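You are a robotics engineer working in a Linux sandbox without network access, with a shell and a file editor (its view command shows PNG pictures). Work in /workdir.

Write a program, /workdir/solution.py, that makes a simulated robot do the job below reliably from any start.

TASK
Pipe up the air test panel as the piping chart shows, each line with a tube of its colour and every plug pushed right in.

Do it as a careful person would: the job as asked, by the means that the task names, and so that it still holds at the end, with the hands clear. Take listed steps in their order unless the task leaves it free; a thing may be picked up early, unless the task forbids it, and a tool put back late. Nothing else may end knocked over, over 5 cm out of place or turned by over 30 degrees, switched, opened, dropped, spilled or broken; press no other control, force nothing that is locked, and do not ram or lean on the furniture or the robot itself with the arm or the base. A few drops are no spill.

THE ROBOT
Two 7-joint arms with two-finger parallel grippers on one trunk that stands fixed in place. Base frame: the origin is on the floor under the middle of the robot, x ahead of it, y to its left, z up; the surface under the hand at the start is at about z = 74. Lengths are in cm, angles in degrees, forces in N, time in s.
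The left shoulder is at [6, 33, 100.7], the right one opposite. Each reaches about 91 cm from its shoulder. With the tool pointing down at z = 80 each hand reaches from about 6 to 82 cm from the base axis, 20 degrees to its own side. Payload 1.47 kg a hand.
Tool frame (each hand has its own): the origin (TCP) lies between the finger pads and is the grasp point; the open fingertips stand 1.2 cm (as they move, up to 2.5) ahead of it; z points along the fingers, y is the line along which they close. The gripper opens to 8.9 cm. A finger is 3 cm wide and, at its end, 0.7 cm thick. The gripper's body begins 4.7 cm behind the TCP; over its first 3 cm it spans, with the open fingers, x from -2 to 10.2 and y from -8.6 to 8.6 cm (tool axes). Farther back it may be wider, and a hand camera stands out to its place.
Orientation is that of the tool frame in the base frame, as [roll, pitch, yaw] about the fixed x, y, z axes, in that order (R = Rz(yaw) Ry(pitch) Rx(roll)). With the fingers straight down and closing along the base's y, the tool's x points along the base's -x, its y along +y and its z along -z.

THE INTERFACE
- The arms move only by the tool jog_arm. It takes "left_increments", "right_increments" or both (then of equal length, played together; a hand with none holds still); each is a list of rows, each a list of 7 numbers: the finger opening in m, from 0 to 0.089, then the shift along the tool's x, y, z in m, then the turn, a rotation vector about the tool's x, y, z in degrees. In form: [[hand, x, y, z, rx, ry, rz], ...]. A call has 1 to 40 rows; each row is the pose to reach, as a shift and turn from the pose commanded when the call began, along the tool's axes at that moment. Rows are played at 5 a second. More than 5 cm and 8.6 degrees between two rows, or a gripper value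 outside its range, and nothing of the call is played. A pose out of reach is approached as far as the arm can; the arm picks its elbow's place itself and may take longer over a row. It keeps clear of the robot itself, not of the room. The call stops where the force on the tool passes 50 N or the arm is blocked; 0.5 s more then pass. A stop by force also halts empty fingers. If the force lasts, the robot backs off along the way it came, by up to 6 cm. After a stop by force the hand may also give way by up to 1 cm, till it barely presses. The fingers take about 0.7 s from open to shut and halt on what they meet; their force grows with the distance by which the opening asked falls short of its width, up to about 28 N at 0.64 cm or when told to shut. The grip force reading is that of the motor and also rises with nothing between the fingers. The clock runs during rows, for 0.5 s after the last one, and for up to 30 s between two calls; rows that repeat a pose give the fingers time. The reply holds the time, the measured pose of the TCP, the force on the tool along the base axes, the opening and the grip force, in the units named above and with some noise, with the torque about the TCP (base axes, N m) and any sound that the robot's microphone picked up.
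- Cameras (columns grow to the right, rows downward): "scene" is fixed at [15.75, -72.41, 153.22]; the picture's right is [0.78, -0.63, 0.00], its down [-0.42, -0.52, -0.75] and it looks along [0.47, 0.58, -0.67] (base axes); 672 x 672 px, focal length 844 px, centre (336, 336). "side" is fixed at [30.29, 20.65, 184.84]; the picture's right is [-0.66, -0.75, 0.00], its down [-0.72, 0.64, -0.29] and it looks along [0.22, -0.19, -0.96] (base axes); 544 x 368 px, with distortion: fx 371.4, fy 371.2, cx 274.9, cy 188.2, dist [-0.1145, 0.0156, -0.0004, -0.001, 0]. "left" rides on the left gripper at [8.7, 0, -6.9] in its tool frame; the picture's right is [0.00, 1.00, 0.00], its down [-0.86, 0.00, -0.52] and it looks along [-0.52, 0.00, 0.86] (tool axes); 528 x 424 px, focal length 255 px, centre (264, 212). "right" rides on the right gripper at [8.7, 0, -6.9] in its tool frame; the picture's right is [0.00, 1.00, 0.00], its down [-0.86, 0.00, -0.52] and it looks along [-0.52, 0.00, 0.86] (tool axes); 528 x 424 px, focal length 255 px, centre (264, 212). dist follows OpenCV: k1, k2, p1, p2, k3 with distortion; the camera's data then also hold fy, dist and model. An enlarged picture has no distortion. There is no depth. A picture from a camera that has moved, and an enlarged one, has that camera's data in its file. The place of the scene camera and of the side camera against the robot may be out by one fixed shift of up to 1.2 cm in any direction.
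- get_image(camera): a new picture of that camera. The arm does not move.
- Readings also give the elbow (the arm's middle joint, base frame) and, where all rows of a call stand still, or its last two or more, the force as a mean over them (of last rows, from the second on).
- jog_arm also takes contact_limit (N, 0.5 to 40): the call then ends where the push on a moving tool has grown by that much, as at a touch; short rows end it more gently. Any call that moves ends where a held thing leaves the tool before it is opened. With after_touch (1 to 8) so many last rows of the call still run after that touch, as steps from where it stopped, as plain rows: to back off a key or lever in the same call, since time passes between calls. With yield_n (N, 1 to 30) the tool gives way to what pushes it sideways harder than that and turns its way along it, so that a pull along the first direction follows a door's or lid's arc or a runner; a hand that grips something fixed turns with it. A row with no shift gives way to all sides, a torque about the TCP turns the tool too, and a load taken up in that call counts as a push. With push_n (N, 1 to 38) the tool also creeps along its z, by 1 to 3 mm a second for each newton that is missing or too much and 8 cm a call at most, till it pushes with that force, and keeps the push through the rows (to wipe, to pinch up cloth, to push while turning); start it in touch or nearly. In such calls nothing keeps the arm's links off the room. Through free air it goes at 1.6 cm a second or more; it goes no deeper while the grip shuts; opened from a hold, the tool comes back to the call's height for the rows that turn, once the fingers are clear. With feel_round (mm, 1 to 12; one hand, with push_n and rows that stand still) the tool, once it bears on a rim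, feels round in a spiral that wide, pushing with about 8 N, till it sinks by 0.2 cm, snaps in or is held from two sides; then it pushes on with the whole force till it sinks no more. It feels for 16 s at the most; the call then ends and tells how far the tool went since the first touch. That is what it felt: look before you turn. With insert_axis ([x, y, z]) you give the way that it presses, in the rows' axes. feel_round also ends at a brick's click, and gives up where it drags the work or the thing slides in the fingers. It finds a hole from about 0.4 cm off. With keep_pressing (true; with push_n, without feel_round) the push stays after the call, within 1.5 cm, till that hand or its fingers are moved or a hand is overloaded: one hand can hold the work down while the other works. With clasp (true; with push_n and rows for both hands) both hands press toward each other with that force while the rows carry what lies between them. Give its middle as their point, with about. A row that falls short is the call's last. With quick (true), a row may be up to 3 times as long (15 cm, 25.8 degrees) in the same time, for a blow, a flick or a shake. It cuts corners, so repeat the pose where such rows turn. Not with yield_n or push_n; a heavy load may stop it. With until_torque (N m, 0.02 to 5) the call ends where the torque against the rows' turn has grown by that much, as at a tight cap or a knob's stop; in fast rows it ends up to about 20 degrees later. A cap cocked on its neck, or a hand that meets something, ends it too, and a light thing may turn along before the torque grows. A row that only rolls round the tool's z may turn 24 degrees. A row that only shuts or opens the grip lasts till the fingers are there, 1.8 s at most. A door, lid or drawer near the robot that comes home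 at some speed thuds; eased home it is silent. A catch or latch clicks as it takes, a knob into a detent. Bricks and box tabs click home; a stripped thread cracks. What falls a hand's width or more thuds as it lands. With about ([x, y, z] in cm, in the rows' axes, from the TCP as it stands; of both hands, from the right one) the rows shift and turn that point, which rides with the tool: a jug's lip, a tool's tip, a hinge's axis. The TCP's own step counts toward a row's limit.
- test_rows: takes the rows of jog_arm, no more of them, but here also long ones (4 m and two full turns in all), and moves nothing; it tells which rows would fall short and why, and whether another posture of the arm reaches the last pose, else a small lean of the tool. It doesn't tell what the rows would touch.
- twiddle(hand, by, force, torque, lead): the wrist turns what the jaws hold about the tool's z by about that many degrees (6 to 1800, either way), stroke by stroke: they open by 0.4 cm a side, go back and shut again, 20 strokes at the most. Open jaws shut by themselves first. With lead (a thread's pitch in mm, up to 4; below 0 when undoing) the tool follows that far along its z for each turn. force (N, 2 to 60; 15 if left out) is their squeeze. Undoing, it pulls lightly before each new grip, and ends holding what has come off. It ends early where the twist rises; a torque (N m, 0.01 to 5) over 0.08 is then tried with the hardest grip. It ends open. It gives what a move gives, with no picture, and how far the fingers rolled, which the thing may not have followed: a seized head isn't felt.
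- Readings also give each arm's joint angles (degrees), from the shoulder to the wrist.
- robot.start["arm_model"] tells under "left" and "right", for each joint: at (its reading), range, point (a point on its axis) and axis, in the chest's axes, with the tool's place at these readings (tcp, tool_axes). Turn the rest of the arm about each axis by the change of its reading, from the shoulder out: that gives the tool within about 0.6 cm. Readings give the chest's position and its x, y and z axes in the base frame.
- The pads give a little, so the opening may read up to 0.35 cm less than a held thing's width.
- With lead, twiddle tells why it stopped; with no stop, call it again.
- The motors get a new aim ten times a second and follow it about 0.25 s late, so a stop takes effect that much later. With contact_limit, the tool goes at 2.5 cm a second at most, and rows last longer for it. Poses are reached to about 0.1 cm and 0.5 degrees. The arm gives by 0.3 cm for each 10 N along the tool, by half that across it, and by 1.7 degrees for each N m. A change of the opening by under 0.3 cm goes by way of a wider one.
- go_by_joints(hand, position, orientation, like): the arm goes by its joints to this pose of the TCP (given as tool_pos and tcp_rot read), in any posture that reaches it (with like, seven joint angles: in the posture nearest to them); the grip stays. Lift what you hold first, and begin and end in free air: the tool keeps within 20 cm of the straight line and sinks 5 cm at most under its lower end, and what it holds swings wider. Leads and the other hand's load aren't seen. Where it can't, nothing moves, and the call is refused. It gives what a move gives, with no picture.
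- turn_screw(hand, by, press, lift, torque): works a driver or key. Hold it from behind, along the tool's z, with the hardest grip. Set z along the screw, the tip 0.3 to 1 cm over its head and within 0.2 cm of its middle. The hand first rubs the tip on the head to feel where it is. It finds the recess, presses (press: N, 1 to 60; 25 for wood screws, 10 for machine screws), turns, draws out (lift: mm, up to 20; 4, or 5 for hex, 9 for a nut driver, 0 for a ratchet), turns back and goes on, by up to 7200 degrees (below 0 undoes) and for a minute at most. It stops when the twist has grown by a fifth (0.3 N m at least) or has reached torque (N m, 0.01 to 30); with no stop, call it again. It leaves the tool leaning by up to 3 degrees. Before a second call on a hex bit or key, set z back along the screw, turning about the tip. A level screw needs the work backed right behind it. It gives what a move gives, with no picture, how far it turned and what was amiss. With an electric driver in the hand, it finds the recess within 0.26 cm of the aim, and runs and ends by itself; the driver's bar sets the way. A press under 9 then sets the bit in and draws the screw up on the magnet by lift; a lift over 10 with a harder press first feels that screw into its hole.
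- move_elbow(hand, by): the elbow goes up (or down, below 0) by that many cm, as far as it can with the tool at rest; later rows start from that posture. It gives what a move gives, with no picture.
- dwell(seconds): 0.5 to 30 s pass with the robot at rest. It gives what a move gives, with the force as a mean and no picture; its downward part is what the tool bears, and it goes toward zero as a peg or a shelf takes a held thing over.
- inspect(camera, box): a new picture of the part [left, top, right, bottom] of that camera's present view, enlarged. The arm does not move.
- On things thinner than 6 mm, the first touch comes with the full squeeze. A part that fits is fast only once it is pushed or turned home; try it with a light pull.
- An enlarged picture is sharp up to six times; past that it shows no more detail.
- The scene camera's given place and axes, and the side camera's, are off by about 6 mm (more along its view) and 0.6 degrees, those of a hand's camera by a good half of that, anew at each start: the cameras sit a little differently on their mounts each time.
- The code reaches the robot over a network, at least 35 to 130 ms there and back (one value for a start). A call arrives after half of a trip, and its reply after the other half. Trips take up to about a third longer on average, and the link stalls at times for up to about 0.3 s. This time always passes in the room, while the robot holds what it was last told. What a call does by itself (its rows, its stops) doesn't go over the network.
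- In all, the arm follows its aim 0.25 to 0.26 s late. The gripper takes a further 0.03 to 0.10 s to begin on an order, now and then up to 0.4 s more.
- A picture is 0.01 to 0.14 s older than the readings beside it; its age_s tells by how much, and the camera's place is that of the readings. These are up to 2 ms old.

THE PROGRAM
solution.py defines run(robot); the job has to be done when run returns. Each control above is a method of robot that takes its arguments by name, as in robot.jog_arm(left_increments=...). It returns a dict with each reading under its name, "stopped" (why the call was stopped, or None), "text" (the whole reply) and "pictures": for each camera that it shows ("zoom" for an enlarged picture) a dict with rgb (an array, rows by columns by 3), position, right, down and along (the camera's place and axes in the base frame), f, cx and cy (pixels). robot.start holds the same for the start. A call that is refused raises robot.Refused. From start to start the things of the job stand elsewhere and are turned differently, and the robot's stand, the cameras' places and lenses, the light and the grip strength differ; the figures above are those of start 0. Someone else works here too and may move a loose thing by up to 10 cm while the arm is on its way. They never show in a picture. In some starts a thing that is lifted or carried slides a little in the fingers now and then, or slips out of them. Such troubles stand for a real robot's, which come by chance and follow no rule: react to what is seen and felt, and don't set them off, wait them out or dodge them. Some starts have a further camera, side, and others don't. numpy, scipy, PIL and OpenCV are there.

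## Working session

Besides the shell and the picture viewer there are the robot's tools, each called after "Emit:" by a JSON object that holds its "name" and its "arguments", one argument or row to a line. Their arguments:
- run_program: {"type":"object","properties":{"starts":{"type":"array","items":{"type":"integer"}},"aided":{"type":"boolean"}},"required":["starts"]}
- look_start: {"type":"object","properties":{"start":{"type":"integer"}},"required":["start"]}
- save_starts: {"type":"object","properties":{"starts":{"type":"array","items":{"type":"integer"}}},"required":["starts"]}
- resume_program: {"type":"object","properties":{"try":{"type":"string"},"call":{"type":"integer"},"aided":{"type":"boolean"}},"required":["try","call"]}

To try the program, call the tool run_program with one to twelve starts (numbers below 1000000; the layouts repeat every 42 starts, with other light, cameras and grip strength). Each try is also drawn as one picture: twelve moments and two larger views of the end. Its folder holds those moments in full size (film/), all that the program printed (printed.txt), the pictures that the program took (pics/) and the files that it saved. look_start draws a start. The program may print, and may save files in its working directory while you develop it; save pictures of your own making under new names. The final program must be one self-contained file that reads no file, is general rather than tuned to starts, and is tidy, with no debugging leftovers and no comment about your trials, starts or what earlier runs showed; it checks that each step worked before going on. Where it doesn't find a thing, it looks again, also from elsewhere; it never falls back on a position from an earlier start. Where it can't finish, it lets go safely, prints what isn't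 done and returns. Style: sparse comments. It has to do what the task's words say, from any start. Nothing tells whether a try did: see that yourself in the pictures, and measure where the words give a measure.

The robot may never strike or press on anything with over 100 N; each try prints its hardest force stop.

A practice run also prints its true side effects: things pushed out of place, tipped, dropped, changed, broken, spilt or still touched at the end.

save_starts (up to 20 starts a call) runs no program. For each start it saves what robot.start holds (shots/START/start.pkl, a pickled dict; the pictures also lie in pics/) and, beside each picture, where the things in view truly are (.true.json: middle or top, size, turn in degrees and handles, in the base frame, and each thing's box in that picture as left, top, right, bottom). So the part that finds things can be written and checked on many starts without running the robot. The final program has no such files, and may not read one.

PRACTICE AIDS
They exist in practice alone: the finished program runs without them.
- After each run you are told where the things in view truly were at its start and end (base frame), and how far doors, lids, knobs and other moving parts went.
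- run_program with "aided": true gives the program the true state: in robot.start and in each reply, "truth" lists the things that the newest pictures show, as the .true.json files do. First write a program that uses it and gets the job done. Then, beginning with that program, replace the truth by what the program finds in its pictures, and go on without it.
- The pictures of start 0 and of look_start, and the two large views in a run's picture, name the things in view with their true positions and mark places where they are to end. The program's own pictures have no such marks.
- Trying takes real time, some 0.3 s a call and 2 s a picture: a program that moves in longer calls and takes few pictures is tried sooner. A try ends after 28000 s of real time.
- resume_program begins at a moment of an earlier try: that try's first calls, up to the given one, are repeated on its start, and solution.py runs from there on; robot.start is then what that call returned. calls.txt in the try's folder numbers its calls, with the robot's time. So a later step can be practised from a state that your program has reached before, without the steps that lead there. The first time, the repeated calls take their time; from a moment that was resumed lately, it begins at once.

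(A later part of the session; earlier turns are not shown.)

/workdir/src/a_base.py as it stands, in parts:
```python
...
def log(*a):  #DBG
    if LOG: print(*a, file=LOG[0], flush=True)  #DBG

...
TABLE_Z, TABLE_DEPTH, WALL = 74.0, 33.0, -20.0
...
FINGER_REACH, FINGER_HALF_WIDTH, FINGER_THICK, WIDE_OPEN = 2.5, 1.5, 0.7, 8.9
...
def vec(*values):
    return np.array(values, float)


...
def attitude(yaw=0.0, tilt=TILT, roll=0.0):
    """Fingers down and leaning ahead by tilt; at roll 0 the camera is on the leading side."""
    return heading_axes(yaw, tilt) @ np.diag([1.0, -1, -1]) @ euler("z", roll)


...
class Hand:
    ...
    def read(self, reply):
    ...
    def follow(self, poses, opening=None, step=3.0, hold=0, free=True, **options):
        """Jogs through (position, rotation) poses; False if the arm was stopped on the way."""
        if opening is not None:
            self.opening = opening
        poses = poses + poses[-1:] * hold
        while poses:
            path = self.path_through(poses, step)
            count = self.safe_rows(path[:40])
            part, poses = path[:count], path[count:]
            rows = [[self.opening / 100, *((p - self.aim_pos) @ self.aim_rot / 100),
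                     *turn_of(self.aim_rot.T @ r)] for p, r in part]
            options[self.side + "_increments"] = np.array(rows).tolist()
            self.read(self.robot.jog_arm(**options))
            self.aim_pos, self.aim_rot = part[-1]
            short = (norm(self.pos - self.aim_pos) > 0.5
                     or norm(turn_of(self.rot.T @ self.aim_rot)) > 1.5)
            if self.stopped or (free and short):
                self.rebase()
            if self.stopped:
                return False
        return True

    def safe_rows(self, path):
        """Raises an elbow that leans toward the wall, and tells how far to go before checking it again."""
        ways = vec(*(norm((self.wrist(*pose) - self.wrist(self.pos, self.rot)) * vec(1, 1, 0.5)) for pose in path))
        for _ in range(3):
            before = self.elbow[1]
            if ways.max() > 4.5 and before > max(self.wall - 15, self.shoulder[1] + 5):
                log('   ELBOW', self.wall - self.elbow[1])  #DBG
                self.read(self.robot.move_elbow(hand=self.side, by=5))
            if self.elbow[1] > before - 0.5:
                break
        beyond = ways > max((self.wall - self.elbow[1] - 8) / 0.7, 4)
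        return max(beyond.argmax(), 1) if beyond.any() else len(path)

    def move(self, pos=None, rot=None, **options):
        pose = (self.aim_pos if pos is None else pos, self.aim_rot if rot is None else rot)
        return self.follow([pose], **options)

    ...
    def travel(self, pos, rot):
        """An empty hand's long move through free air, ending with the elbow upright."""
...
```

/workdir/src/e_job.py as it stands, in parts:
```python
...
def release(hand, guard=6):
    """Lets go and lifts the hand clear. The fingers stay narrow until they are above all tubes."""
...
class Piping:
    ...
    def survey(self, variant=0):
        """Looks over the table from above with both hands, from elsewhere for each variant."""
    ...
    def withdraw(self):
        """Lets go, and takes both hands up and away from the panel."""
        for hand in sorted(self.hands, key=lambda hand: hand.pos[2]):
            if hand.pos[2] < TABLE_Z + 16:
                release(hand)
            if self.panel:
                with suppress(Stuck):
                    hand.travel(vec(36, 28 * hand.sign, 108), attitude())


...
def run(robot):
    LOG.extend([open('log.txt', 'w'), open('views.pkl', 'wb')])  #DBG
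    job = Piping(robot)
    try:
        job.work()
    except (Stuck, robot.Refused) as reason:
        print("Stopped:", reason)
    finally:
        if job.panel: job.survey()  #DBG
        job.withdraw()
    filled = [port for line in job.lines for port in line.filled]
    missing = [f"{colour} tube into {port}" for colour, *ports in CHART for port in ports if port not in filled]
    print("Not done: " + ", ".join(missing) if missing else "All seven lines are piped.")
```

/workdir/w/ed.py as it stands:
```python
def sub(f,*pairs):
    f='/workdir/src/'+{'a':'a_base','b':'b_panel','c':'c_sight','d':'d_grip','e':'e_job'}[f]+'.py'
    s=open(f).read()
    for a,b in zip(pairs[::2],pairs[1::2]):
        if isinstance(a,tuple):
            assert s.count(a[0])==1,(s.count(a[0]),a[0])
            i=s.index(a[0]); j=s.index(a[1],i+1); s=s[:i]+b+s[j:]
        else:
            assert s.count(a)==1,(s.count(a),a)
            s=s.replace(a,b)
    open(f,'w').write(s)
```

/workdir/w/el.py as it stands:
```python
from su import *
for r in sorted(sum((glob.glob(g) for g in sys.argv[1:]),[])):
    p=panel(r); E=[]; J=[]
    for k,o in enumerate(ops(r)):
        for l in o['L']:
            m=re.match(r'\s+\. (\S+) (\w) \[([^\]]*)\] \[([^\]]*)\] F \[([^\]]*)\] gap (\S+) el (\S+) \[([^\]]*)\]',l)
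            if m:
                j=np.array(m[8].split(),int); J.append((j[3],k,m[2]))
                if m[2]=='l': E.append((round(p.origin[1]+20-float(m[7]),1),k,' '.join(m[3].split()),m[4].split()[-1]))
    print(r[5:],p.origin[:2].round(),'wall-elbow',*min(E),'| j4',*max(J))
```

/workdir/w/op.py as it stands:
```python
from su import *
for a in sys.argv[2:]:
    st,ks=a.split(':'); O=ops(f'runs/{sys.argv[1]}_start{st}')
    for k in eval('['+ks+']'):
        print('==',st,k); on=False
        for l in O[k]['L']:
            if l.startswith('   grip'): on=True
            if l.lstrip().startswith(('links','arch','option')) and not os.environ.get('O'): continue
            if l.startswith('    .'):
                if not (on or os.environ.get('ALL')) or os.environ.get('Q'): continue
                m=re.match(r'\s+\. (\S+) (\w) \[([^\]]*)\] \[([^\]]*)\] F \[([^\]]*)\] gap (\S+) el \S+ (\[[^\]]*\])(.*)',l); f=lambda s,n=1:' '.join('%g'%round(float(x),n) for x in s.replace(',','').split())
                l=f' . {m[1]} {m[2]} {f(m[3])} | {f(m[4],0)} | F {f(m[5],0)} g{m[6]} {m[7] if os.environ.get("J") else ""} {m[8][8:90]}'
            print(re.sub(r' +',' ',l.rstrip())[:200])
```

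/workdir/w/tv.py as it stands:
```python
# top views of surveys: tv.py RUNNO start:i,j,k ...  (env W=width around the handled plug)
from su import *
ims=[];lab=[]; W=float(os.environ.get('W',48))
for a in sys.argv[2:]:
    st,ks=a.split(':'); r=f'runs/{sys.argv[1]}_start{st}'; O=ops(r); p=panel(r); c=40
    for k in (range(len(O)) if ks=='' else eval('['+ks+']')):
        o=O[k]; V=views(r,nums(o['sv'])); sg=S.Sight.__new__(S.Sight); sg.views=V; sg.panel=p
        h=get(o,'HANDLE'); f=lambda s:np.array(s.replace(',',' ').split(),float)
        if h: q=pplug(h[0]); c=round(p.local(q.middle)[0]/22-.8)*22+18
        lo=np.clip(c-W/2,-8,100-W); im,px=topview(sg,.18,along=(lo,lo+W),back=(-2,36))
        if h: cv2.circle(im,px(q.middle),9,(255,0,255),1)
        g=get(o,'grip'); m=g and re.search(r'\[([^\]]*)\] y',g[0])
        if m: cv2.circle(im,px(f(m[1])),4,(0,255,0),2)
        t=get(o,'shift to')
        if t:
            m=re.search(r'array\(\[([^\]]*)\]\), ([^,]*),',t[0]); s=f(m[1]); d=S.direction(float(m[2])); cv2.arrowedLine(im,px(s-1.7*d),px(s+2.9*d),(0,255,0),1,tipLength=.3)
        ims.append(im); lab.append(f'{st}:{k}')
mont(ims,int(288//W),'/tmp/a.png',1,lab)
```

Emit:
{"name": "resume_program", "arguments": {
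  "try": "024_start1429",
  "call": 228
}}

```text
start 1429: the program ran to its end; ended at 612 s after 111 calls; force stops 0; side effects: none; picture: runs/031_start1429/film.png
truly, at the start (base frame, cm): black air tube middle [55.2, -2.0, 74.4]; black plug middle [63.3, 7.0, 74.7], turned -55.0 degrees; black plug middle [66.2, 2.9, 74.7], turned -54.0 degrees; white air tube middle [53.7, 27.0, 74.4]; white plug middle [65.7, 26.6, 74.7], turned -104.0 degrees; white plug middle [64.5, 21.9, 74.7], turned -104.0 degrees; blue air tube middle [56.2, -18.1, 74.4]; blue plug middle [67.4, -13.2, 74.7], turned -77.0 degrees; blue plug middle [68.0, -18.0, 74.7], turned -77.0 degrees; white air tube middle [45.9, -20.8, 74.6]; white plug middle [56.8, -25.0, 74.7], turned -123.0 degrees; white plug middle [55.9, -26.9, 74.7], turned -110.0 degrees; blue air tube middle [49.9, 10.7, 74.4]; blue plug middle [60.3, 16.7, 74.7], turned -71.0 degrees; blue plug middle [61.9, 12.2, 74.7], turned -71.0 degrees; red air tube middle [53.7, -40.0, 74.4]
truly, at the end (base frame, cm): black air tube middle [48.1, 11.4, 74.4]; black plug middle [52.3, 22.3, 74.7], turned -28.0 degrees; black plug middle [53.7, 21.8, 74.7], turned -22.0 degrees; white air tube middle [53.7, 27.1, 74.4]; white plug middle [65.7, 26.6, 74.7], turned -104.0 degrees; white plug middle [64.5, 21.9, 74.7], turned -105.0 degrees; blue air tube middle [59.5, -20.1, 76.7]; blue plug middle [70.4, -11.7, 78.8], turned -89.0 degrees; blue plug middle [70.4, -28.5, 78.8], turned -90.0 degrees; white air tube middle [63.0, -21.6, 78.1]; white plug middle [70.4, -35.5, 78.8], turned -92.0 degrees; white plug middle [70.4, -7.3, 78.8], turned -88.0 degrees; blue air tube middle [61.4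, 11.4, 77.4]; blue plug middle [70.4, 25.4, 78.8], turned -89.0 degrees; blue plug middle [70.4, -2.8, 78.8], turned -92.0 degrees; red air tube middle [56.1, -44.2, 75.7]
Stopped: cap
Not done: black tube into REGULATOR OUT, black tube into VALVE IN, white tube into PRESS UP, white tube into VALVE A, red tube into VALVE E, yellow tube into CUP, yellow tube into EJECTOR VAC
```

```bash
cd /workdir && ./py w/su.py 'runs/031*' && grep -e 'shift to' -e 'grip <' -e direct runs/031*/log.txt | cut -c1-200 && W=56 ./py w/tv.py 031 1429:
```

```text
1429 611.8 FAIL Stopped: cap Not done: black tube into R 0:OPEN~tu[EASE][HOIST] 1:OPEN(n15) 2:AIR0 3:-
   direct <sleeve DIRECT right [64.63  4.46 74.71] y39 t15.0 open2.9 a-0.3 rooms[1.95 1.95] entry[0. 0.] c7.8>
   grip <tube shift right [52.93 -4.22 74.51] y36 t0.0 open2.1 a-14.7 rooms[1.95 1.95] entry[0. 0.] c3.9>
   shift to [ 52.49 -11.56  76.51] (array([ 65.07, -19.48,  74.71]), -30.083400499394806, 0.3333333333333333, 1.4800566749899131) HOIST
   direct <sleeve DIRECT right [ 62.89 -21.23  75.16] y-47 t15.0 open2.9 a-0.3 rooms[1.95 1.95] entry[0. 0.] c1.4>
   grip <sleeve DIRECT right [ 62.89 -21.23  75.16] y-47 t15.0 open2.9 a-0.3 rooms[1.95 1.95] entry[0. 0.] c1.4>
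   direct <sleeve DIRECT right [ 64.93 -39.95  74.71] y12 t15.0 open2.9 a-0.3 rooms[1.95 1.95] entry[0. 0.] c1.1>
   grip <sleeve DIRECT right [ 64.93 -39.95  74.71] y12 t15.0 open2.9 a-0.3 rooms[1.95 1.95] entry[0. 0.] c1.1>
```

View /tmp/a.png

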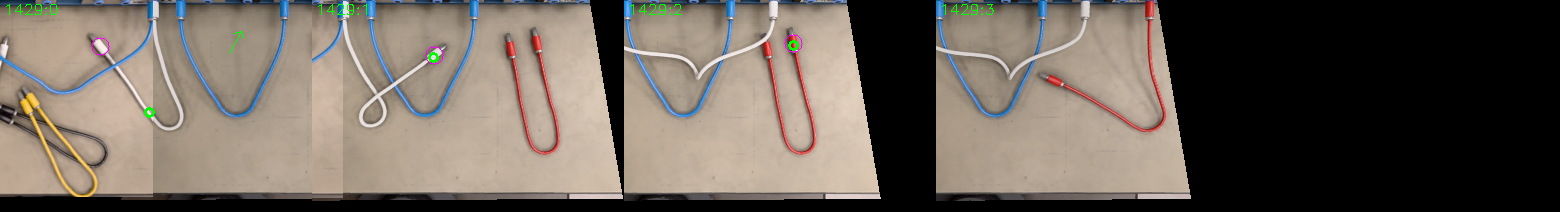

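```bash
cd /workdir && ./py - <<'EOF'
from ed import *
sub('a','''            self.opening = opening
        poses = poses + poses[-1:] * hold''','''            self.opening = min(opening, WIDE_OPEN)
        poses = poses + poses[-1:] * hold''',
'''                self.read(self.robot.move_elbow(hand=self.side, by=5))''','''                with suppress(self.robot.Refused):
                    self.read(self.robot.move_elbow(hand=self.side, by=5))''')
sub('e','''            if hand.pos[2] < TABLE_Z + 16:
                release(hand)
            if self.panel:
                with suppress(Stuck):
                    hand.travel(vec(36, 28 * hand.sign, 108), attitude())
''','''            with suppress(Stuck, hand.robot.Refused):
                if hand.opening < 0.3 < hand.gap:
                    hand.move(vec(*hand.pos[:2], TABLE_Z + 4), step=1.0, contact_limit=6)
                if hand.opening < WIDE_OPEN or hand.pos[2] < TABLE_Z + 16:
                    release(hand)
                if self.panel:
                    hand.travel(vec(36, 28 * hand.sign, 108), attitude())
''','''    except (Stuck, robot.Refused) as reason:
        print("Stopped:", reason)
    finally:
        if job.panel: job.survey()  #DBG
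        job.withdraw()
''','''    except Exception as reason:
        print("Stopped:", reason)
        log(traceback.format_exc())  #DBG
    if job.panel: job.survey()  #DBG
    job.withdraw()
''')
EOF
./mk && mkdir -p old/src032 && cp src/*.py old/src032/
```

```text
(no output)
```

Emit:
{"name": "run_program", "arguments": {
  "starts": [1892,1935,1979,2022,2065,2138,2183,2223,2254,2289,2311,2381]
}}

```text
start 1892: the program ran to its end; ended at 1032 s after 595 calls; force stops 0; side effects: none; picture: runs/032_start1892/film.png
truly, at the start (base frame, cm): black air tube middle [55.3, 21.1, 74.4]; black plug middle [66.7, 17.8, 74.7], turned -119.0 degrees; black plug middle [64.5, 13.1, 74.7], turned -120.0 degrees; white air tube middle [46.2, 36.5, 74.4]; white plug middle [58.3, 37.9, 74.7], turned -93.0 degrees; white plug middle [57.6, 34.1, 74.7], turned -89.0 degrees; blue air tube middle [56.0, -6.8, 74.4]; blue plug middle [67.2, -2.5, 74.7], turned -81.0 degrees; blue plug middle [68.0, -7.2, 74.7], turned -81.0 degrees; white air tube middle [50.1, -17.1, 74.4]; white plug middle [59.9, -10.3, 74.7], turned -67.0 degrees; white plug middle [61.9, -14.7, 74.7], turned -67.0 degrees; blue air tube middle [42.4, 18.2, 74.8]; blue plug middle [51.6, 25.5, 75.3], turned 137.0 degrees; blue plug middle [52.6, 23.1, 74.7], turned 107.0 degrees; red air tube middle [54.0, -25.0, 74.4]
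truly, at the end (base frame, cm): black air tube middle [61.5, 30.2, 77.2]; black plug middle [70.4, 44.4, 78.8], turned -88.0 degrees; black plug middle [70.4, 16.0, 78.8], turned -91.0 degrees; white air tube middle [59.0, 18.1, 77.3]; white plug middle [70.4, 24.5, 78.8], turned -90.0 degrees; white plug middle [70.4, 11.6, 78.8], turned -91.0 degrees; blue air tube middle [59.5, -10.1, 76.6]; blue plug middle [70.4, -1.7, 78.8], turned -89.0 degrees; blue plug middle [70.4, -18.5, 78.8], turned -91.0 degrees; white air tube middle [61.3, -11.4, 77.6]; white plug middle [70.4, 2.7, 78.8], turned -89.0 degrees; white plug middle [70.4, -25.5, 78.8], turned -91.0 degrees; blue air tube middle [61.4, 21.4, 77.6]; blue plug middle [70.4, 7.2, 78.8], turned 89.0 degrees; blue plug middle [70.4, 35.4, 78.8], turned 91.0 degrees; red air tube middle [61.8, -20.9, 77.8]
All seven lines are piped.

start 1935: the program ran to its end; ended at 1021 s after 602 calls; force stops 0; side effects: none; picture: runs/032_start1935/film.png
truly, at the start (base frame, cm): black air tube middle [51.3, 2.5, 74.4]; black plug middle [63.2, 4.7, 74.7], turned -90.0 degrees; black plug middle [62.9, 1.0, 74.7], turned -85.0 degrees; white air tube middle [50.8, 25.0, 74.4]; white plug middle [62.8, 25.4, 74.7], turned -100.0 degrees; white plug middle [62.0, 20.7, 74.7], turned -100.0 degrees; blue air tube middle [51.4, -23.1, 74.4]; blue plug middle [62.0, -17.3, 74.7], turned -73.0 degrees; blue plug middle [63.4, -21.9, 74.7], turned -73.0 degrees; white air tube middle [51.7, -31.1, 74.4]; white plug middle [63.5, -28.4, 74.7], turned -88.0 degrees; white plug middle [63.5, -33.0, 74.7], turned -88.0 degrees; blue air tube middle [51.9, 13.9, 74.4]; blue plug middle [63.7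, 16.4, 74.7], turned -89.0 degrees; blue plug middle [63.7, 11.6, 74.7], turned -89.0 degrees; red air tube middle [51.2, -42.2, 74.6]
truly, at the end (base frame, cm): black air tube middle [61.4, 15.2, 77.7]; black plug middle [70.4, 29.5, 78.8], turned -89.0 degrees; black plug middle [70.4, 1.0, 78.8], turned -91.0 degrees; white air tube middle [59.1, 3.0, 76.7]; white plug middle [70.4, 9.5, 78.8], turned -90.0 degrees; white plug middle [70.4, -3.4, 78.8], turned -91.0 degrees; blue air tube middle [59.5, -25.1, 76.7]; blue plug middle [70.4, -16.6, 78.8], turned -89.0 degrees; blue plug middle [70.4, -33.5, 78.8], turned -91.0 degrees; white air tube middle [61.3, -26.3, 77.7]; white plug middle [70.4, -12.2, 78.8], turned -89.0 degrees; white plug middle [70.4, -40.5, 78.8], turned -91.0 degrees; blue air tube middle [61.5, 6.3, 77.0]; blue plug middle [70.4, 20.5, 78.8], turned -89.0 degrees; blue plug middle [70.4, -7.8, 78.8], turned -92.0 degrees; red air tube middle [61.9, -35.9, 78.2]
All seven lines are piped.

start 1979: the program ran to its end; ended at 2176 s after 1330 calls; force stops 0; side effects: none; picture: runs/032_start1979/film.png
truly, at the start (base frame, cm): black air tube middle [52.6, 10.8, 74.4]; black plug middle [62.6, 17.5, 74.7], turned -68.0 degrees; black plug middle [64.5, 13.0, 74.7], turned -68.0 degrees; white air tube middle [49.2, 41.3, 74.4]; white plug middle [61.2, 40.7, 74.7], turned -105.0 degrees; white plug middle [60.0, 36.0, 74.7], turned -105.0 degrees; blue air tube middle [52.5, -15.1, 74.9]; blue plug middle [57.8, -5.1, 74.7], turned 162.0 degrees; blue plug middle [60.1, -6.3, 74.9], turned 131.0 degrees; white air tube middle [50.3, -15.2, 74.9]; white plug middle [62.0, -18.3, 74.7], turned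 -117.0 degrees; white plug middle [59.5, -23.2, 74.7], turned -119.0 degrees; blue air tube middle [48.4, 19.6, 74.4]; blue plug middle [58.0, 26.9, 74.7], turned -64.0 degrees; blue plug middle [60.1, 22.5, 74.7], turned -64.0 degrees; red air tube middle [48.3, -24.4, 74.4]
truly, at the end (base frame, cm): black air tube middle [61.7, 29.3, 77.2]; black plug middle [70.4, 44.4, 78.8], turned -88.0 degrees; black plug middle [70.4, 16.0, 78.8], turned -90.0 degrees; white air tube middle [59.0, 18.1, 77.5]; white plug middle [70.4, 24.5, 78.8], turned -90.0 degrees; white plug middle [70.4, 11.6, 78.8], turned -91.0 degrees; blue air tube middle [61.9, -13.1, 78.6]; blue plug middle [70.4, -18.5, 78.8], turned 89.0 degrees; blue plug middle [70.4, -1.7, 78.8], turned 92.0 degrees; white air tube middle [61.5, -11.2, 77.7]; white plug middle [70.4, 2.8, 78.8], turned -89.0 degrees; white plug middle [70.4, -25.5, 78.8], turned -92.0 degrees; blue air tube middle [62.1, 22.4, 77.5]; blue plug middle [70.4, 35.5, 78.8], turned -90.0 degrees; blue plug middle [70.4, 7.3, 78.8], turned -92.0 degrees; red air tube middle [63.0, -21.0, 78.0]
All seven lines are piped.

start 2022: the program ran to its end; ended at 1252 s after 731 calls; force stops 0; side effects: none; picture: runs/032_start2022/film.png
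truly, at the start (base frame, cm): black air tube middle [52.2, 6.1, 74.4]; black plug middle [62.9, 11.5, 74.7], turned -74.0 degrees; black plug middle [64.1, 6.9, 74.7], turned -74.0 degrees; white air tube middle [49.1, 33.6, 74.4]; white plug middle [60.9, 36.0, 74.7], turned -90.0 degrees; white plug middle [60.9, 31.2, 74.7], turned -90.0 degrees; blue air tube middle [53.0, -10.8, 74.9]; blue plug middle [64.4, -14.1, 74.7], turned -117.0 degrees; blue plug middle [63.1, -16.9, 75.2], turned -110.0 degrees; white air tube middle [48.0, -22.7, 74.5]; white plug middle [58.4, -16.4, 74.7], turned -71.0 degrees; white plug middle [60.0, -22.0, 74.7], turned -74.0 degrees; blue air tube middle [53.0, 27.6, 74.4]; blue plug middle [65.3, 26.3, 74.7], turned -125.0 degrees; blue plug middle [62.5, 22.4, 74.7], turned -125.0 degrees; red air tube middle [42.1, -27.7, 74.4]
truly, at the end (base frame, cm): black air tube middle [61.4, 25.2, 77.8]; black plug middle [70.4, 39.4, 78.8], turned -89.0 degrees; black plug middle [70.4, 11.0, 78.8], turned -91.0 degrees; white air tube middle [59.1, 13.1, 76.8]; white plug middle [70.4, 19.5, 78.8], turned -90.0 degrees; white plug middle [70.4, 6.6, 78.8], turned -91.0 degrees; blue air tube middle [63.8, -19.9, 78.6]; blue plug middle [70.4, -6.7, 78.8], turned -86.0 degrees; blue plug middle [70.4, -23.5, 78.8], turned -90.0 degrees; white air tube middle [63.1, -17.8, 78.0]; white plug middle [70.4, -2.3, 78.8], turned -88.0 degrees; white plug middle [70.4, -30.6, 78.8], turned -89.0 degrees; blue air tube middle [61.6, 15.9, 77.2]; blue plug middle [70.4, 30.4, 78.8], turned -89.0 degrees; blue plug middle [70.4, 2.2, 78.8], turned -91.0 degrees; red air tube middle [61.9, -25.5, 78.4]
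All seven lines are piped.

start 2065: the program ran to its end; ended at 1038 s after 639 calls; force stops 0; side effects: none; picture: runs/032_start2065/film.png
truly, at the start (base frame, cm): black air tube middle [35.0, -6.2, 74.4]; black plug middle [46.9, -5.0, 74.7], turned -96.0 degrees; black plug middle [46.4, -9.7, 74.7], turned -96.0 degrees; white air tube middle [44.8, 22.6, 74.4]; white plug middle [56.7, 21.1, 74.7], turned -109.0 degrees; white plug middle [55.2, 16.5, 74.7], turned -109.0 degrees; blue air tube middle [42.7, -17.2, 74.4]; blue plug middle [54.7, -17.3, 74.7], turned -102.0 degrees; blue plug middle [53.7, -22.0, 74.7], turned -102.0 degrees; white air tube middle [36.4, -33.2, 74.4]; white plug middle [46.4, -26.6, 74.7], turned -68.0 degrees; white plug middle [48.2, -31.0, 74.7], turned -68.0 degrees; blue air tube middle [37.4, 5.0, 74.4]; blue plug middle [48.4, 9.7, 74.7], turned -79.0 degrees; blue plug middle [49.4, 5.0, 74.7], turned -79.0 degrees; red air tube middle [44.8, -37.7, 74.4]
truly, at the end (base frame, cm): black air tube middle [51.4, 15.2, 77.7]; black plug middle [60.4, 29.4, 78.8], turned -89.0 degrees; black plug middle [60.4, 1.0, 78.8], turned -91.0 degrees; white air tube middle [49.1, 3.0, 76.8]; white plug middle [60.4, 9.5, 78.8], turned -90.0 degrees; white plug middle [60.4, -3.4, 78.8], turned -91.0 degrees; blue air tube middle [49.3, -25.3, 77.7]; blue plug middle [60.4, -16.6, 78.8], turned -89.0 degrees; blue plug middle [60.4, -33.5, 78.8], turned -90.0 degrees; white air tube middle [51.8, -27.5, 77.0]; white plug middle [60.4, -12.3, 78.8], turned -88.0 degrees; white plug middle [60.3, -40.5, 78.8], turned -90.0 degrees; blue air tube middle [51.4, 6.3, 77.1]; blue plug middle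 [60.4, 20.4, 78.8], turned -88.0 degrees; blue plug middle [60.4, -7.8, 78.8], turned -92.0 degrees; red air tube middle [52.4, -35.1, 77.7]
All seven lines are piped.

start 2138: the program ran to its end; ended at 1402 s after 886 calls; force stops 0; side effects: none; picture: runs/032_start2138/film.png
truly, at the start (base frame, cm): black air tube middle [55.6, 7.9, 74.6]; black plug middle [66.8, 11.6, 74.7], turned -83.0 degrees; black plug middle [67.4, 6.8, 74.7], turned -83.0 degrees; white air tube middle [53.8, 32.3, 74.4]; white plug middle [65.7, 30.6, 74.7], turned -110.0 degrees; white plug middle [64.0, 26.0, 74.7], turned -110.0 degrees; blue air tube middle [46.1, -5.0, 74.8]; blue plug middle [57.5, -5.3, 75.0], turned 96.0 degrees; blue plug middle [56.5, -10.1, 74.7], turned 57.0 degrees; white air tube middle [58.3, -29.9, 75.1]; white plug middle [67.0, -22.1, 74.7], turned 139.0 degrees; white plug middle [68.4, -24.4, 74.8], turned 111.0 degrees; blue air tube middle [46.0, 12.5, 74.4]; blue plug middle [57.7, 15.0, 74.7], turned -90.0 degrees; blue plug middle [57.8, 10.2, 74.7], turned -90.0 degrees; red air tube middle [54.4, -29.8, 74.8]
truly, at the end (base frame, cm): black air tube middle [61.4, 25.3, 77.3]; black plug middle [70.4, 39.4, 78.8], turned -88.0 degrees; black plug middle [70.4, 11.0, 78.8], turned -92.0 degrees; white air tube middle [59.1, 13.1, 77.0]; white plug middle [70.4, 19.5, 78.8], turned -90.0 degrees; white plug middle [70.4, 6.6, 78.8], turned -91.0 degrees; blue air tube middle [59.4, -15.2, 77.1]; blue plug middle [70.4, -23.5, 78.8], turned 89.0 degrees; blue plug middle [70.4, -6.6, 78.8], turned 91.0 degrees; white air tube middle [61.5, -16.4, 77.4]; white plug middle [70.4, -30.5, 78.8], turned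 88.0 degrees; white plug middle [70.4, -2.3, 78.8], turned 91.0 degrees; blue air tube middle [61.4, 16.3, 77.4]; blue plug middle [70.4, 30.4, 78.8], turned -88.0 degrees; blue plug middle [70.4, 2.2, 78.8], turned -91.0 degrees; red air tube middle [61.9, -26.0, 78.0]
All seven lines are piped.

start 2183: the program ran to its end; ended at 1180 s after 711 calls; force stops 0; side effects: none; picture: runs/032_start2183/film.png
truly, at the start (base frame, cm): black air tube middle [35.3, 9.3, 74.4]; black plug middle [47.1, 11.4, 74.7], turned -91.0 degrees; black plug middle [47.0, 6.6, 74.7], turned -91.0 degrees; white air tube middle [34.5, 32.9, 74.4]; white plug middle [46.4, 34.6, 74.7], turned -93.0 degrees; white plug middle [46.1, 29.8, 74.7], turned -93.0 degrees; blue air tube middle [29.0, -8.4, 74.6]; blue plug middle [40.2, -5.0, 74.7], turned -83.0 degrees; blue plug middle [40.7, -6.9, 74.7], turned -74.0 degrees; white air tube middle [29.9, -15.7, 74.6]; white plug middle [41.6, -17.9, 74.7], turned -111.0 degrees; white plug middle [40.0, -22.1, 74.7], turned -110.0 degrees; blue air tube middle [37.4, 22.1, 74.4]; blue plug middle [49.4, 21.0, 74.7], turned -107.0 degrees; blue plug middle [48.0, 16.4, 74.7], turned -107.0 degrees; red air tube middle [40.6, -24.5, 74.4]
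truly, at the end (base frame, cm): black air tube middle [46.5, 25.3, 77.3]; black plug middle [55.4, 39.4, 78.8], turned -88.0 degrees; black plug middle [55.4, 11.0, 78.8], turned -92.0 degrees; white air tube middle [44.0, 13.1, 77.2]; white plug middle [55.4, 19.5, 78.8], turned -90.0 degrees; white plug middle [55.4, 6.6, 78.8], turned -91.0 degrees; blue air tube middle [44.3, -14.5, 77.5]; blue plug middle [55.4, -23.5, 78.7], turned 90.0 degrees; blue plug middle [55.4, -6.6, 78.8], turned 90.0 degrees; white air tube middle [46.4, -16.6, 77.6]; white plug middle [55.4, -2.3, 78.8], turned -88.0 degrees; white plug middle [55.4, -30.5, 78.8], turned -92.0 degrees; blue air tube middle [46.4, 16.3, 77.4]; blue plug middle [55.4, 30.4, 78.8], turned -88.0 degrees; blue plug middle [55.4, 2.2, 78.8], turned -91.0 degrees; red air tube middle [47.2, -26.5, 78.1]
All seven lines are piped.

start 2223: the program ran to its end; ended at 1121 s after 671 calls; force stops 0; side effects: none; picture: runs/032_start2223/film.png
truly, at the start (base frame, cm): black air tube middle [52.1, 2.9, 74.4]; black plug middle [64.1, 1.5, 74.7], turned -108.0 degrees; black plug middle [62.6, -3.0, 74.7], turned -108.0 degrees; white air tube middle [49.9, 19.5, 74.5]; white plug middle [60.6, 25.0, 74.7], turned -74.0 degrees; white plug middle [61.7, 21.0, 74.7], turned -72.0 degrees; blue air tube middle [52.2, -15.1, 74.5]; blue plug middle [63.4, -19.0, 74.7], turned -120.0 degrees; blue plug middle [61.6, -22.4, 74.7], turned -117.0 degrees; white air tube middle [55.1, -35.5, 74.4]; white plug middle [64.6, -28.3, 74.7], turned -67.0 degrees; white plug middle [66.8, -32.6, 74.7], turned -64.0 degrees; blue air tube middle [50.6, 13.5, 74.6]; blue plug middle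 [61.8, 9.8, 74.7], turned -119.0 degrees; blue plug middle [60.8, 7.3, 74.7], turned -111.0 degrees; red air tube middle [43.6, -37.1, 74.6]
truly, at the end (base frame, cm): black air tube middle [61.5, 15.3, 77.2]; black plug middle [70.4, 29.4, 78.8], turned -88.0 degrees; black plug middle [70.4, 1.0, 78.8], turned -92.0 degrees; white air tube middle [59.1, 3.1, 77.2]; white plug middle [70.4, 9.5, 78.8], turned -90.0 degrees; white plug middle [70.4, -3.4, 78.8], turned -90.0 degrees; blue air tube middle [59.4, -25.1, 77.0]; blue plug middle [70.4, -33.5, 78.8], turned 89.0 degrees; blue plug middle [70.4, -16.6, 78.8], turned 90.0 degrees; white air tube middle [61.5, -26.3, 77.0]; white plug middle [70.4, -12.3, 78.8], turned -89.0 degrees; white plug middle [70.4, -40.5, 78.8], turned -92.0 degrees; blue air tube middle [61.4, 6.3, 77.3]; blue plug middle [70.4, 20.4, 78.8], turned -88.0 degrees; blue plug middle [70.4, -7.8, 78.8], turned -91.0 degrees; red air tube middle [61.8, -35.9, 78.1]
All seven lines are piped.

start 2254: the program ran to its end; ended at 1297 s after 786 calls; force stops 0; side effects: none; picture: runs/032_start2254/film.png
truly, at the start (base frame, cm): black air tube middle [32.6, -1.7, 74.4]; black plug middle [43.3, 3.8, 74.7], turned -74.0 degrees; black plug middle [44.6, -0.9, 74.7], turned -74.0 degrees; white air tube middle [39.3, 22.2, 74.4]; white plug middle [51.2, 20.8, 74.7], turned -108.0 degrees; white plug middle [49.7, 16.2, 74.7], turned -108.0 degrees; blue air tube middle [38.2, -23.1, 74.4]; blue plug middle [49.6, -19.5, 74.7], turned -84.0 degrees; blue plug middle [50.2, -24.2, 74.7], turned -84.0 degrees; white air tube middle [33.9, -29.5, 74.6]; white plug middle [45.3, -27.8, 74.9],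 turned 104.0 degrees; white plug middle [45.1, -32.7, 74.7], turned 69.0 degrees; blue air tube middle [34.3, 11.6, 74.4]; blue plug middle [46.3, 12.3, 74.7], turned -98.0 degrees; blue plug middle [45.6, 7.6, 74.7], turned -98.0 degrees; red air tube middle [38.8, -36.7, 74.4]
truly, at the end (base frame, cm): black air tube middle [46.7, 14.4, 77.0]; black plug middle [55.4, 29.4, 78.8], turned -88.0 degrees; black plug middle [55.4, 1.0, 78.8], turned -90.0 degrees; white air tube middle [44.0, 2.8, 77.3]; white plug middle [55.4, 9.5, 78.8], turned -90.0 degrees; white plug middle [55.4, -3.4, 78.8], turned -90.0 degrees; blue air tube middle [44.3, -25.3, 77.5]; blue plug middle [55.4, -16.6, 78.8], turned -89.0 degrees; blue plug middle [55.4, -33.5, 78.8], turned -90.0 degrees; white air tube middle [46.5, -26.3, 77.1]; white plug middle [55.4, -40.5, 78.8], turned 88.0 degrees; white plug middle [55.4, -12.3, 78.8], turned 92.0 degrees; blue air tube middle [47.2, 7.3, 77.5]; blue plug middle [55.4, 20.4, 78.8], turned -89.0 degrees; blue plug middle [55.4, -7.7, 78.8], turned -92.0 degrees; red air tube middle [46.8, -36.0, 77.7]
All seven lines are piped.

start 2289: the program ran to its end; ended at 2112 s after 1306 calls; force stops 0; side effects: none; picture: runs/032_start2289/film.png
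truly, at the start (base frame, cm): black air tube middle [42.1, 4.3, 74.4]; black plug middle [54.1, 4.1, 74.7], turned -103.0 degrees; black plug middle [53.0, -0.6, 74.7], turned -103.0 degrees; white air tube middle [48.0, 15.6, 74.4]; white plug middle [57.1, 23.5, 74.7], turned -61.0 degrees; white plug middle [59.4, 19.3, 74.7], turned -61.0 degrees; blue air tube middle [47.8, -23.6, 74.4]; blue plug middle [58.2, -17.6, 74.7], turned -72.0 degrees; blue plug middle [59.7, -22.2, 74.7], turned -72.0 degrees; white air tube middle [45.2, -31.3, 74.6]; white plug middle [56.3, -26.7, 74.7], turned -77.0 degrees; white plug middle [56.6, -29.4, 74.7], turned -68.0 degrees; blue air tube middle [50.4, 2.9, 75.1]; blue plug middle [59.3, 11.0, 74.7], turned -65.0 degrees; blue plug middle [61.2, 6.7, 74.7], turned -65.0 degrees; red air tube middle [46.8, -37.3, 74.6]
truly, at the end (base frame, cm): black air tube middle [56.4, 15.3, 77.4]; black plug middle [65.4, 29.4, 78.8], turned -88.0 degrees; black plug middle [65.4, 1.0, 78.8], turned -92.0 degrees; white air tube middle [53.9, 3.1, 77.7]; white plug middle [65.4, 9.4, 78.8], turned -89.0 degrees; white plug middle [65.4, -3.4, 78.8], turned -91.0 degrees; blue air tube middle [54.5, -25.3, 76.9]; blue plug middle [65.4, -16.6, 78.8], turned -89.0 degrees; blue plug middle [65.4, -33.5, 78.8], turned -90.0 degrees; white air tube middle [56.5, -26.2, 77.3]; white plug middle [65.4, -12.3, 78.8], turned -88.0 degrees; white plug middle [65.4, -40.5, 78.8], turned -92.0 degrees; blue air tube middle [56.8, 5.8, 77.6]; blue plug middle [65.4, 20.5, 78.8], turned -89.0 degrees; blue plug middle [65.3, -7.8, 78.8], turned -90.0 degrees; red air tube middle [57.1, -36.1, 77.4]
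All seven lines are piped.

start 2311: the program ran to its end; ended at 1057 s after 617 calls; force stops 0; side effects: none; picture: runs/032_start2311/film.png
truly, at the start (base frame, cm): black air tube middle [55.2, -2.0, 74.4]; black plug middle [63.3, 7.0, 74.7], turned -55.0 degrees; black plug middle [66.2, 2.9, 74.7], turned -54.0 degrees; white air tube middle [53.7, 27.0, 74.4]; white plug middle [65.7, 26.6, 74.7], turned -104.0 degrees; white plug middle [64.5, 21.9, 74.7], turned -104.0 degrees; blue air tube middle [56.2, -18.1, 74.4]; blue plug middle [67.4, -13.2, 74.7], turned -77.0 degrees; blue plug middle [68.0, -18.0, 74.7], turned -77.0 degrees; white air tube middle [45.9, -20.8, 74.6]; white plug middle [56.8, -25.0, 74.7], turned -123.0 degrees; white plug middle [55.9, -26.9, 74.7], turned -110.0 degrees; blue air tube middle [49.9, 10.7, 74.4]; blue plug middle [60.3, 16.7, 74.7], turned -71.0 degrees; blue plug middle [61.9, 12.2, 74.7], turned -71.0 degrees; red air tube middle [53.7, -40.0, 74.4]
truly, at the end (base frame, cm): black air tube middle [61.4, 20.3, 77.7]; black plug middle [70.4, 34.4, 78.8], turned -89.0 degrees; black plug middle [70.4, 6.0, 78.8], turned -91.0 degrees; white air tube middle [59.1, 8.0, 76.7]; white plug middle [70.4, 14.5, 78.8], turned -90.0 degrees; white plug middle [70.3, 1.6, 78.8], turned -91.0 degrees; blue air tube middle [59.5, -20.1, 76.6]; blue plug middle [70.4, -11.6, 78.8], turned -89.0 degrees; blue plug middle [70.4, -28.5, 78.8], turned -91.0 degrees; white air tube middle [61.3, -21.4, 77.8]; white plug middle [70.4, -7.3, 78.8], turned -89.0 degrees; white plug middle [70.3, -35.5, 78.8], turned -92.0 degrees; blue air tube middle [61.4, 11.4, 77.1]; blue plug middle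 [70.4, 25.4, 78.8], turned -88.0 degrees; blue plug middle [70.4, -2.8, 78.8], turned -92.0 degrees; red air tube middle [61.9, -30.9, 77.5]
All seven lines are piped.

start 2381: the program ran to its end; ended at 1205 s after 732 calls; force stops 0; side effects: none; picture: runs/032_start2381/film.png
truly, at the start (base frame, cm): black air tube middle [51.5, 12.5, 74.4]; black plug middle [62.5, 17.2, 74.7], turned -78.0 degrees; black plug middle [63.5, 12.5, 74.7], turned -78.0 degrees; white air tube middle [44.9, 31.3, 74.4]; white plug middle [54.8, 38.0, 74.7], turned -67.0 degrees; white plug middle [56.7, 33.6, 74.7], turned -67.0 degrees; blue air tube middle [51.6, 0.7, 74.8]; blue plug middle [63.5, -1.4, 74.7], turned -112.0 degrees; blue plug middle [61.3, -6.4, 74.7], turned -113.0 degrees; white air tube middle [54.1, -11.2, 74.4]; white plug middle [65.8, -14.2, 74.7], turned -116.0 degrees; white plug middle [63.7, -18.5, 74.7], turned -116.0 degrees; blue air tube middle [50.9, 27.2, 74.4]; blue plug middle [63.0, 28.7, 74.7], turned -121.0 degrees; blue plug middle [60.5, 24.5, 74.7], turned -121.0 degrees; red air tube middle [45.5, -24.3, 74.4]
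truly, at the end (base frame, cm): black air tube middle [61.5, 30.3, 77.4]; black plug middle [70.4, 44.5, 78.8], turned -89.0 degrees; black plug middle [70.4, 16.0, 78.8], turned -91.0 degrees; white air tube middle [59.0, 18.2, 77.1]; white plug middle [70.4, 24.5, 78.8], turned -90.0 degrees; white plug middle [70.4, 11.6, 78.8], turned -90.0 degrees; blue air tube middle [56.6, -17.1, 75.8]; blue plug middle [60.9, -4.0, 74.7], turned -33.0 degrees; blue plug middle [70.4, -18.5, 78.8], turned -90.0 degrees; white air tube middle [61.4, -11.4, 77.2]; white plug middle [70.4, 2.8, 78.8], turned -88.0 degrees; white plug middle [70.4, -25.5, 78.8], turned -91.0 degrees; blue air tube middle [61.7, 20.9, 77.0]; blue plug middle [70.4, 35.5, 78.8], turned -89.0 degrees; blue plug middle [70.4, 7.2, 78.8], turned -92.0 degrees; red air tube middle [62.0, -21.0, 77.1]
Stopped: the plugs that are left could not be found or taken
Not done: blue tube into VALVE D
```

```bash
cd /workdir && ./py w/su.py 'runs/032*'; ./py w/el.py 'runs/032_*'
```

```text
1892 1031.5 OK 0:IN2[lower end] 1:OUT 2:SHUT0 3:D 4:C2 5:OPEN 6:AIR0(n21) 7:E 8:CUP0 9:VAC^ 10:B~st 11:B0[lower end] 12:DOWN^ 13:UP^0 14:A 15:-
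1935 1021.2 OK 0:SHUT0[lower end] 1:D 2:C2 3:OPEN 4:AIR0 5:E^ 6:B1 7:DOWN 8:A^2 9:UP 10:CUP^0 11:VAC^ 12:IN~tu 13:IN0 14:OUT 15:-
1979 2175.8 OK 0:AIR2[lower end] 1:E 2:SHUT~st 3:SHUT~st[lower end] 4:OUT2[lower end] 5:IN 6:SHUT~st 7:VAC2[lower end] 8:CUP~st!the_stem 9:CUP~st!the_stem[lower end] 10:CUP 11:DOWN~tu[EASE] 12:DOWN0 13:B~tu 14:B 15:UP^0 16:A 17:OPEN~tu 18:OPEN0 19:C 20:SHUT~st 21:SHUT!on_something[lower end] 22:SHUT~st 23:SHUT!on_something[lower end] 24:SHUT~tu!the_tube 25:D~st 26:D~st[lower end] 27:D~st[lower end] 28:SHUT!on_something[lower end] 29:D2 30:SHUT~tu[pop][EMPTY][TUG] 31:D2[pop][lower end] 32:SHUT~tu[TUG] 33:SHUT~tu[pop][EMPTY][TUG] 34:SHUT^!was_lifted[lower end] 35:D~tu 36:D2 37:SHUT~tu 38:SHUT~tu[EASE] 39:SHUT[pop] 40:-
2022 1252.3 OK 0:B0 1:DOWN 2:UP0 3:A(n24) 4:OUT0 5:IN^[lower end] 6:D2 7:SHUT~tu[lower end] 8:SHUT 9:OPEN~tu 10:OPEN2 11:C~tu 12:C 13:CUP0 14:VAC~st 15:VAC 16:AIR0(n28)(nosnap)[RESEAT] 17:E 18:-
2065 1037.5 OK 0:C0[lower end] 1:OPEN 2:E0 3:AIR~tu 4:AIR 5:CUP0 6:VAC 7:DOWN0 8:B 9:A^2 10:UP 11:IN0 12:OUT 13:SHUT~tu 14:SHUT0 15:D^ 16:-
2138 1402.3 OK 0:OUT1[lower end] 1:IN 2:OPEN0 3:C 4:E~st 5:D~tu[lower end] 6:D2(n21)[lower end] 7:SHUT 8:CUP0 9:VAC~tu!on_something 10:VAC!on_something 11:VAC~tu[EASE] 12:VAC~tu[lower end] 13:VAC~tu 14:DOWN0 15:B 16:UP^0 17:A 18:VAC~tu!on_something 19:E~st 20:E0[lower end] 21:AIR~tu 22:AIR 23:VAC~tu 24:VAC^ 25:-
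2183 1179.9 OK 0:OUT2 1:IN 2:DOWN0(n20) 3:B 4:CUP0 5:VAC 6:AIR2 7:E 8:OPEN0 9:C[lower end] 10:UP~tu 11:UP0 12:A 13:SHUT~st 14:SHUT~st[lower end] 15:D~st[lower end] 16:D2(n16)[lower end] 17:SHUT^ 18:-
2223 1120.5 OK 0:C0 1:OPEN 2:OUT2 3:IN 4:CUP1 5:VAC[lower end] 6:DOWN~st[EASE] 7:DOWN0 8:B 9:UP^0 10:A 11:SHUT~st 12:SHUT0 13:D 14:E~tu 15:E1 16:AIR~tu 17:AIR 18:-
2254 1297.4 OK 0:C1[lower end] 1:OPEN 2:AIR0 3:E^ 4:OUT1 5:IN 6:VAC2 7:CUP~st^ 8:CUP~tu 9:CUP~tu 10:CUP~tu 11:CUP^ 12:DOWN0 13:B~tu 14:B~tu 15:B 16:A^2 17:UP 18:SHUT~tu 19:SHUT0 20:D 21:-
2289 2112.2 OK 0:OUT2 1:IN~st 2:IN~st!the_stem 3:IN~tu 4:IN 5:OPEN2 6:C 7:AIR^0 8:E 9:VAC2 10:CUP~st 11:CUP^ 12:DOWN~st 13:DOWN0 14:B 15:UP~tu 16:UP0 17:A^ 18:SHUT^0 19:D~tu 20:D!was_seen 21:D!was_seen 22:D!was_seen 23:D~tu!the_tube[EASE] 24:- 25:D!was_seen 26:D~tu[HOIST] 27:- 28:- 29:- 30:- 31:- 32:D!was_seen 33:D~tu[HOIST] 34:- 35:D~tu[HOIST] 36:- 37:D~tu[HOIST] 38:- 39:D~tu[EASE][HOIST] 40:- 41:D~tu[TUG][HOIST] 42:- 43:D~tu[HOIST] 44:- 45:D~tu[EASE][TUG][HOIST] 46:D~tu!the_tube[HOIST] 47:D~tu[pop][EMPTY][TUG][HOIST] 48:- 49:DOWN~tu 50:DOWN^[pop] 51:- 52:- 53:D^ 54:-
2311 1056.5 OK 0:DOWN0 1:B 2:D2 3:SHUT 4:E1 5:AIR 6:A^2 7:UP 8:OUT0 9:IN 10:OPEN~tu 11:OPEN0 12:C~tu 13:C 14:CUP^0 15:VAC^ 16:-
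2381 1205.3 FAIL Stopped: the plugs that are left could n 0:AIR0 1:E 2:OPEN0 3:C 4:CUP0 5:VAC 6:B0 7:DOWN 8:SHUT~tu 9:OUT0 10:IN 11:UP0 12:A 13:SHUT0 14:D~tu 15:D!was_seen 16:- 17:D!was_seen 18:D!was_seen 19:D!was_seen 20:- 21:D!was_seen 22:D!was_seen 23:- 24:- 25:D!was_seen 26:D!was_seen 27:- 28:- 29:D!was_seen 30:- 31:- 32:- 33:D!was_seen 34:- 35:- 36:-
032_start1892 [71. 45.] wall-elbow 24.9 1 68.67 44.46 81.03 0.1 | j4 172 0 l
032_start1935 [71. 29.] wall-elbow 12.4 15 36.06 28.08 108.07 -0.1 | j4 163 1 r
032_start1979 [71. 45.] wall-elbow 25.1 4 67.51 44.51 80.99 -0.2 | j4 172 4 r
032_start2022 [71. 39.] wall-elbow 22.6 18 36.02 27.93 107.98 0.1 | j4 171 11 r
032_start2065 [61. 29.] wall-elbow 12.6 16 35.99 27.94 108.02 0.0 | j4 175 13 r
032_start2138 [71. 39.] wall-elbow 19.0 0 68.88 39.47 80.9 -0.1 | j4 169 21 r
032_start2183 [56. 39.] wall-elbow 16.3 2 41.11 22.59 88.15 -59.9 | j4 174 9 r
032_start2223 [71. 29.] wall-elbow 12.5 18 36.01 28.05 108. -0.1 | j4 172 16 r
032_start2254 [56. 29.] wall-elbow 12.0 12 42.9 11.98 98.21 -40.8 | j4 179 18 r
032_start2289 [66. 29.] wall-elbow 10.1 23 38.2 18.48 111.83 0.1 | j4 173 19 r
032_start2311 [71. 34.] wall-elbow 17.6 16 36.07 27.88 107.97 -0.1 | j4 173 10 r
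032_start2381 [71. 45.] wall-elbow 27.6 15 44.11 17.63 111.86 0.0 | j4 171 10 l
```

```bash
cd /workdir && W=48 ./py w/tv.py 032 2381:13,14,15,16,17,18 2289:18,19,20,23,24,26,27,33,34,47,48,53 && O=1 Q=1 ./py w/op.py 032 2381:14,15,16 2289:20,24 | grep -v "arch ('[RP]"
```

```text
== 2381 14
 arch ('VALVE C', 'GATE OPEN') 1.8
 arch ('VALVE E', 'EJECTOR AIR') 3.3
 arch ('CUP', 'EJECTOR VAC') 1.4
 links <blue [58.92 -3.24 74.65] y63.0 p0.0 L1.00> [0.8]
 links <blue GATE SHUT y-0.1 p0.0 L1.00> [0.8]
 option -15.4 <blue [58.92 -3.24 74.65] y63.0 p0.0 L1.00> VALVE D 0 <sleeve DIRECT right [58.79 -3.51 74.65] y63 t15.0 open2.4 a-0.3 rooms[1.95 0.99] entry[-0.45 0.23] c2.0>
HANDLE 971.4 <blue [58.92 -3.24 74.65] y63.0 p0.0 L1.00> VALVE D right tries 0
CLOSE [105, 104, 103] [58.92 -3.24 74.65]
 fitted <blue [58.98 -3.25 74.65] y62.6 p-0.0 L1.00> []
 direct <sleeve DIRECT right [58.84 -3.52 74.65] y63 t15.0 open2.4 a-0.3 rooms[1.95 0.55] entry[-0.44 0.23] c7.3>
CLOSE [108, 107, 106] [ 52.9 -13.71 74.45]
 other <tube shift right [ 52.94 -13.75 74.25] y55 t0.0 open2.1 a-11.9 rooms[1.95 1.95] entry[0. 0.] c5.6>
 grip <tube shift right [ 52.94 -13.75 74.25] y55 t0.0 open2.1 a-11.9 rooms[1.95 1.95] entry[0. 0.] c5.6>
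 down [ 0.27 -0.23 0.07] [ 0.09 -0.34 0.04]
 pinched 0.59
 gap 0.59
 shift to [ 49.47 -12.15 76.65] (array([56.01, -1.95, 74.65]), 59.89898023563489, 1.8666666666666667, 3.4072599909904153)
== 2381 15
 arch ('VALVE C', 'GATE OPEN') 1.9
 arch ('VALVE E', 'EJECTOR AIR') 3.1
 arch ('CUP', 'EJECTOR VAC') 1.2
 links <blue [60.43 -4.53 74.65] y58.2 p0.0 L0.84> [83.3, 1.4]
 links <blue [57.57 -8.27 74.65] y57.0 p0.0 L0.47> [144.4, 2.0]
 links <blue GATE SHUT y-0.1 p0.0 L1.00> [1.5, 2.4]
 option -15.3 <blue [60.43 -4.53 74.65] y58.2 p0.0 L0.84> VALVE D 0 <sleeve DIRECT right [60.27 -4.79 74.65] y58 t15.0 open2.9 a-0.3 rooms[1.95 1.95] entry[ 1.01 -1.21] c2.5>
HANDLE 1014.0 <blue [60.43 -4.53 74.65] y58.2 p0.0 L0.84> VALVE D right tries 1
CLOSE [114, 113, 112] [60.43 -4.53 74.65]
 fitted <blue [60.48 -4.43 74.87] y66.6 p9.5 L0.36> []
SETBACK <run_path>.Setback: the plug is not where it was seen
== 2381 16
 arch ('VALVE C', 'GATE OPEN') 3.0
 arch ('VALVE E', 'EJECTOR AIR') 5.3
 arch ('CUP', 'EJECTOR VAC') 1.2
 links <blue [ 68.19 -18.06 74.65] y4.0 p0.0 L0.42> [1.7, 122.7]
 links <blue [60.58 -4.47 74.65] y57.6 p0.0 L0.62> [1.9, 1.5]
 links <blue GATE SHUT y-0.1 p0.0 L1.00> [86.4, 1.6]
== 2289 20
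 arch ('VALVE C', 'GATE OPEN') 2.1
 arch ('VALVE E', 'EJECTOR AIR') 2.6
 arch ('CUP', 'EJECTOR VAC') 2.7
 links <blue [ 56.73 -18.26 74.68] y48.3 p0.0 L0.77> [3.5, 2.7]
 links <blue [ 62.81 -34.02 74.68] y2.2 p0.0 L0.36> [3.5, 120.9]
 links <blue GATE SHUT y-0.1 p0.0 L1.00> [2.7, 88.9]
 option -15.1 <blue [ 56.73 -18.26 74.68] y48.3 p0.0 L0.77> VALVE D 0 <sleeve DIRECT right [ 56.53 -18.49 74.68] y48 t15.0 open2.9 a-0.3 rooms[1.95 1.95] entry[ 1.79 -0.25] c2.9>
HANDLE 1180.5 <blue [ 56.73 -18.26 74.68] y48.3 p0.0 L0.77> VALVE D right tries 1
CLOSE [146, 145, 144] [ 56.73 -18.26 74.68]
 fitted <blue [ 56.46 -18.18 74.68] y51.5 p-0.0 L0.44> []
SETBACK <run_path>.Setback: the plug is not where it was seen
== 2289 24
 arch ('VALVE C', 'GATE OPEN') 2.1
 arch ('VALVE E', 'EJECTOR AIR') 15.9
 arch ('CUP', 'EJECTOR VAC') 2.5
 links <blue [ 51.78 -25.06 74.68] y48.6 p0.0 L0.35> [226.7, 5.2]
 links <blue [ 56.74 -18.26 74.68] y51.7 p0.0 L0.66> [69.5, 2.6]
 links <blue GATE SHUT y-0.1 p0.0 L1.00> [4.2, 3.0]
```

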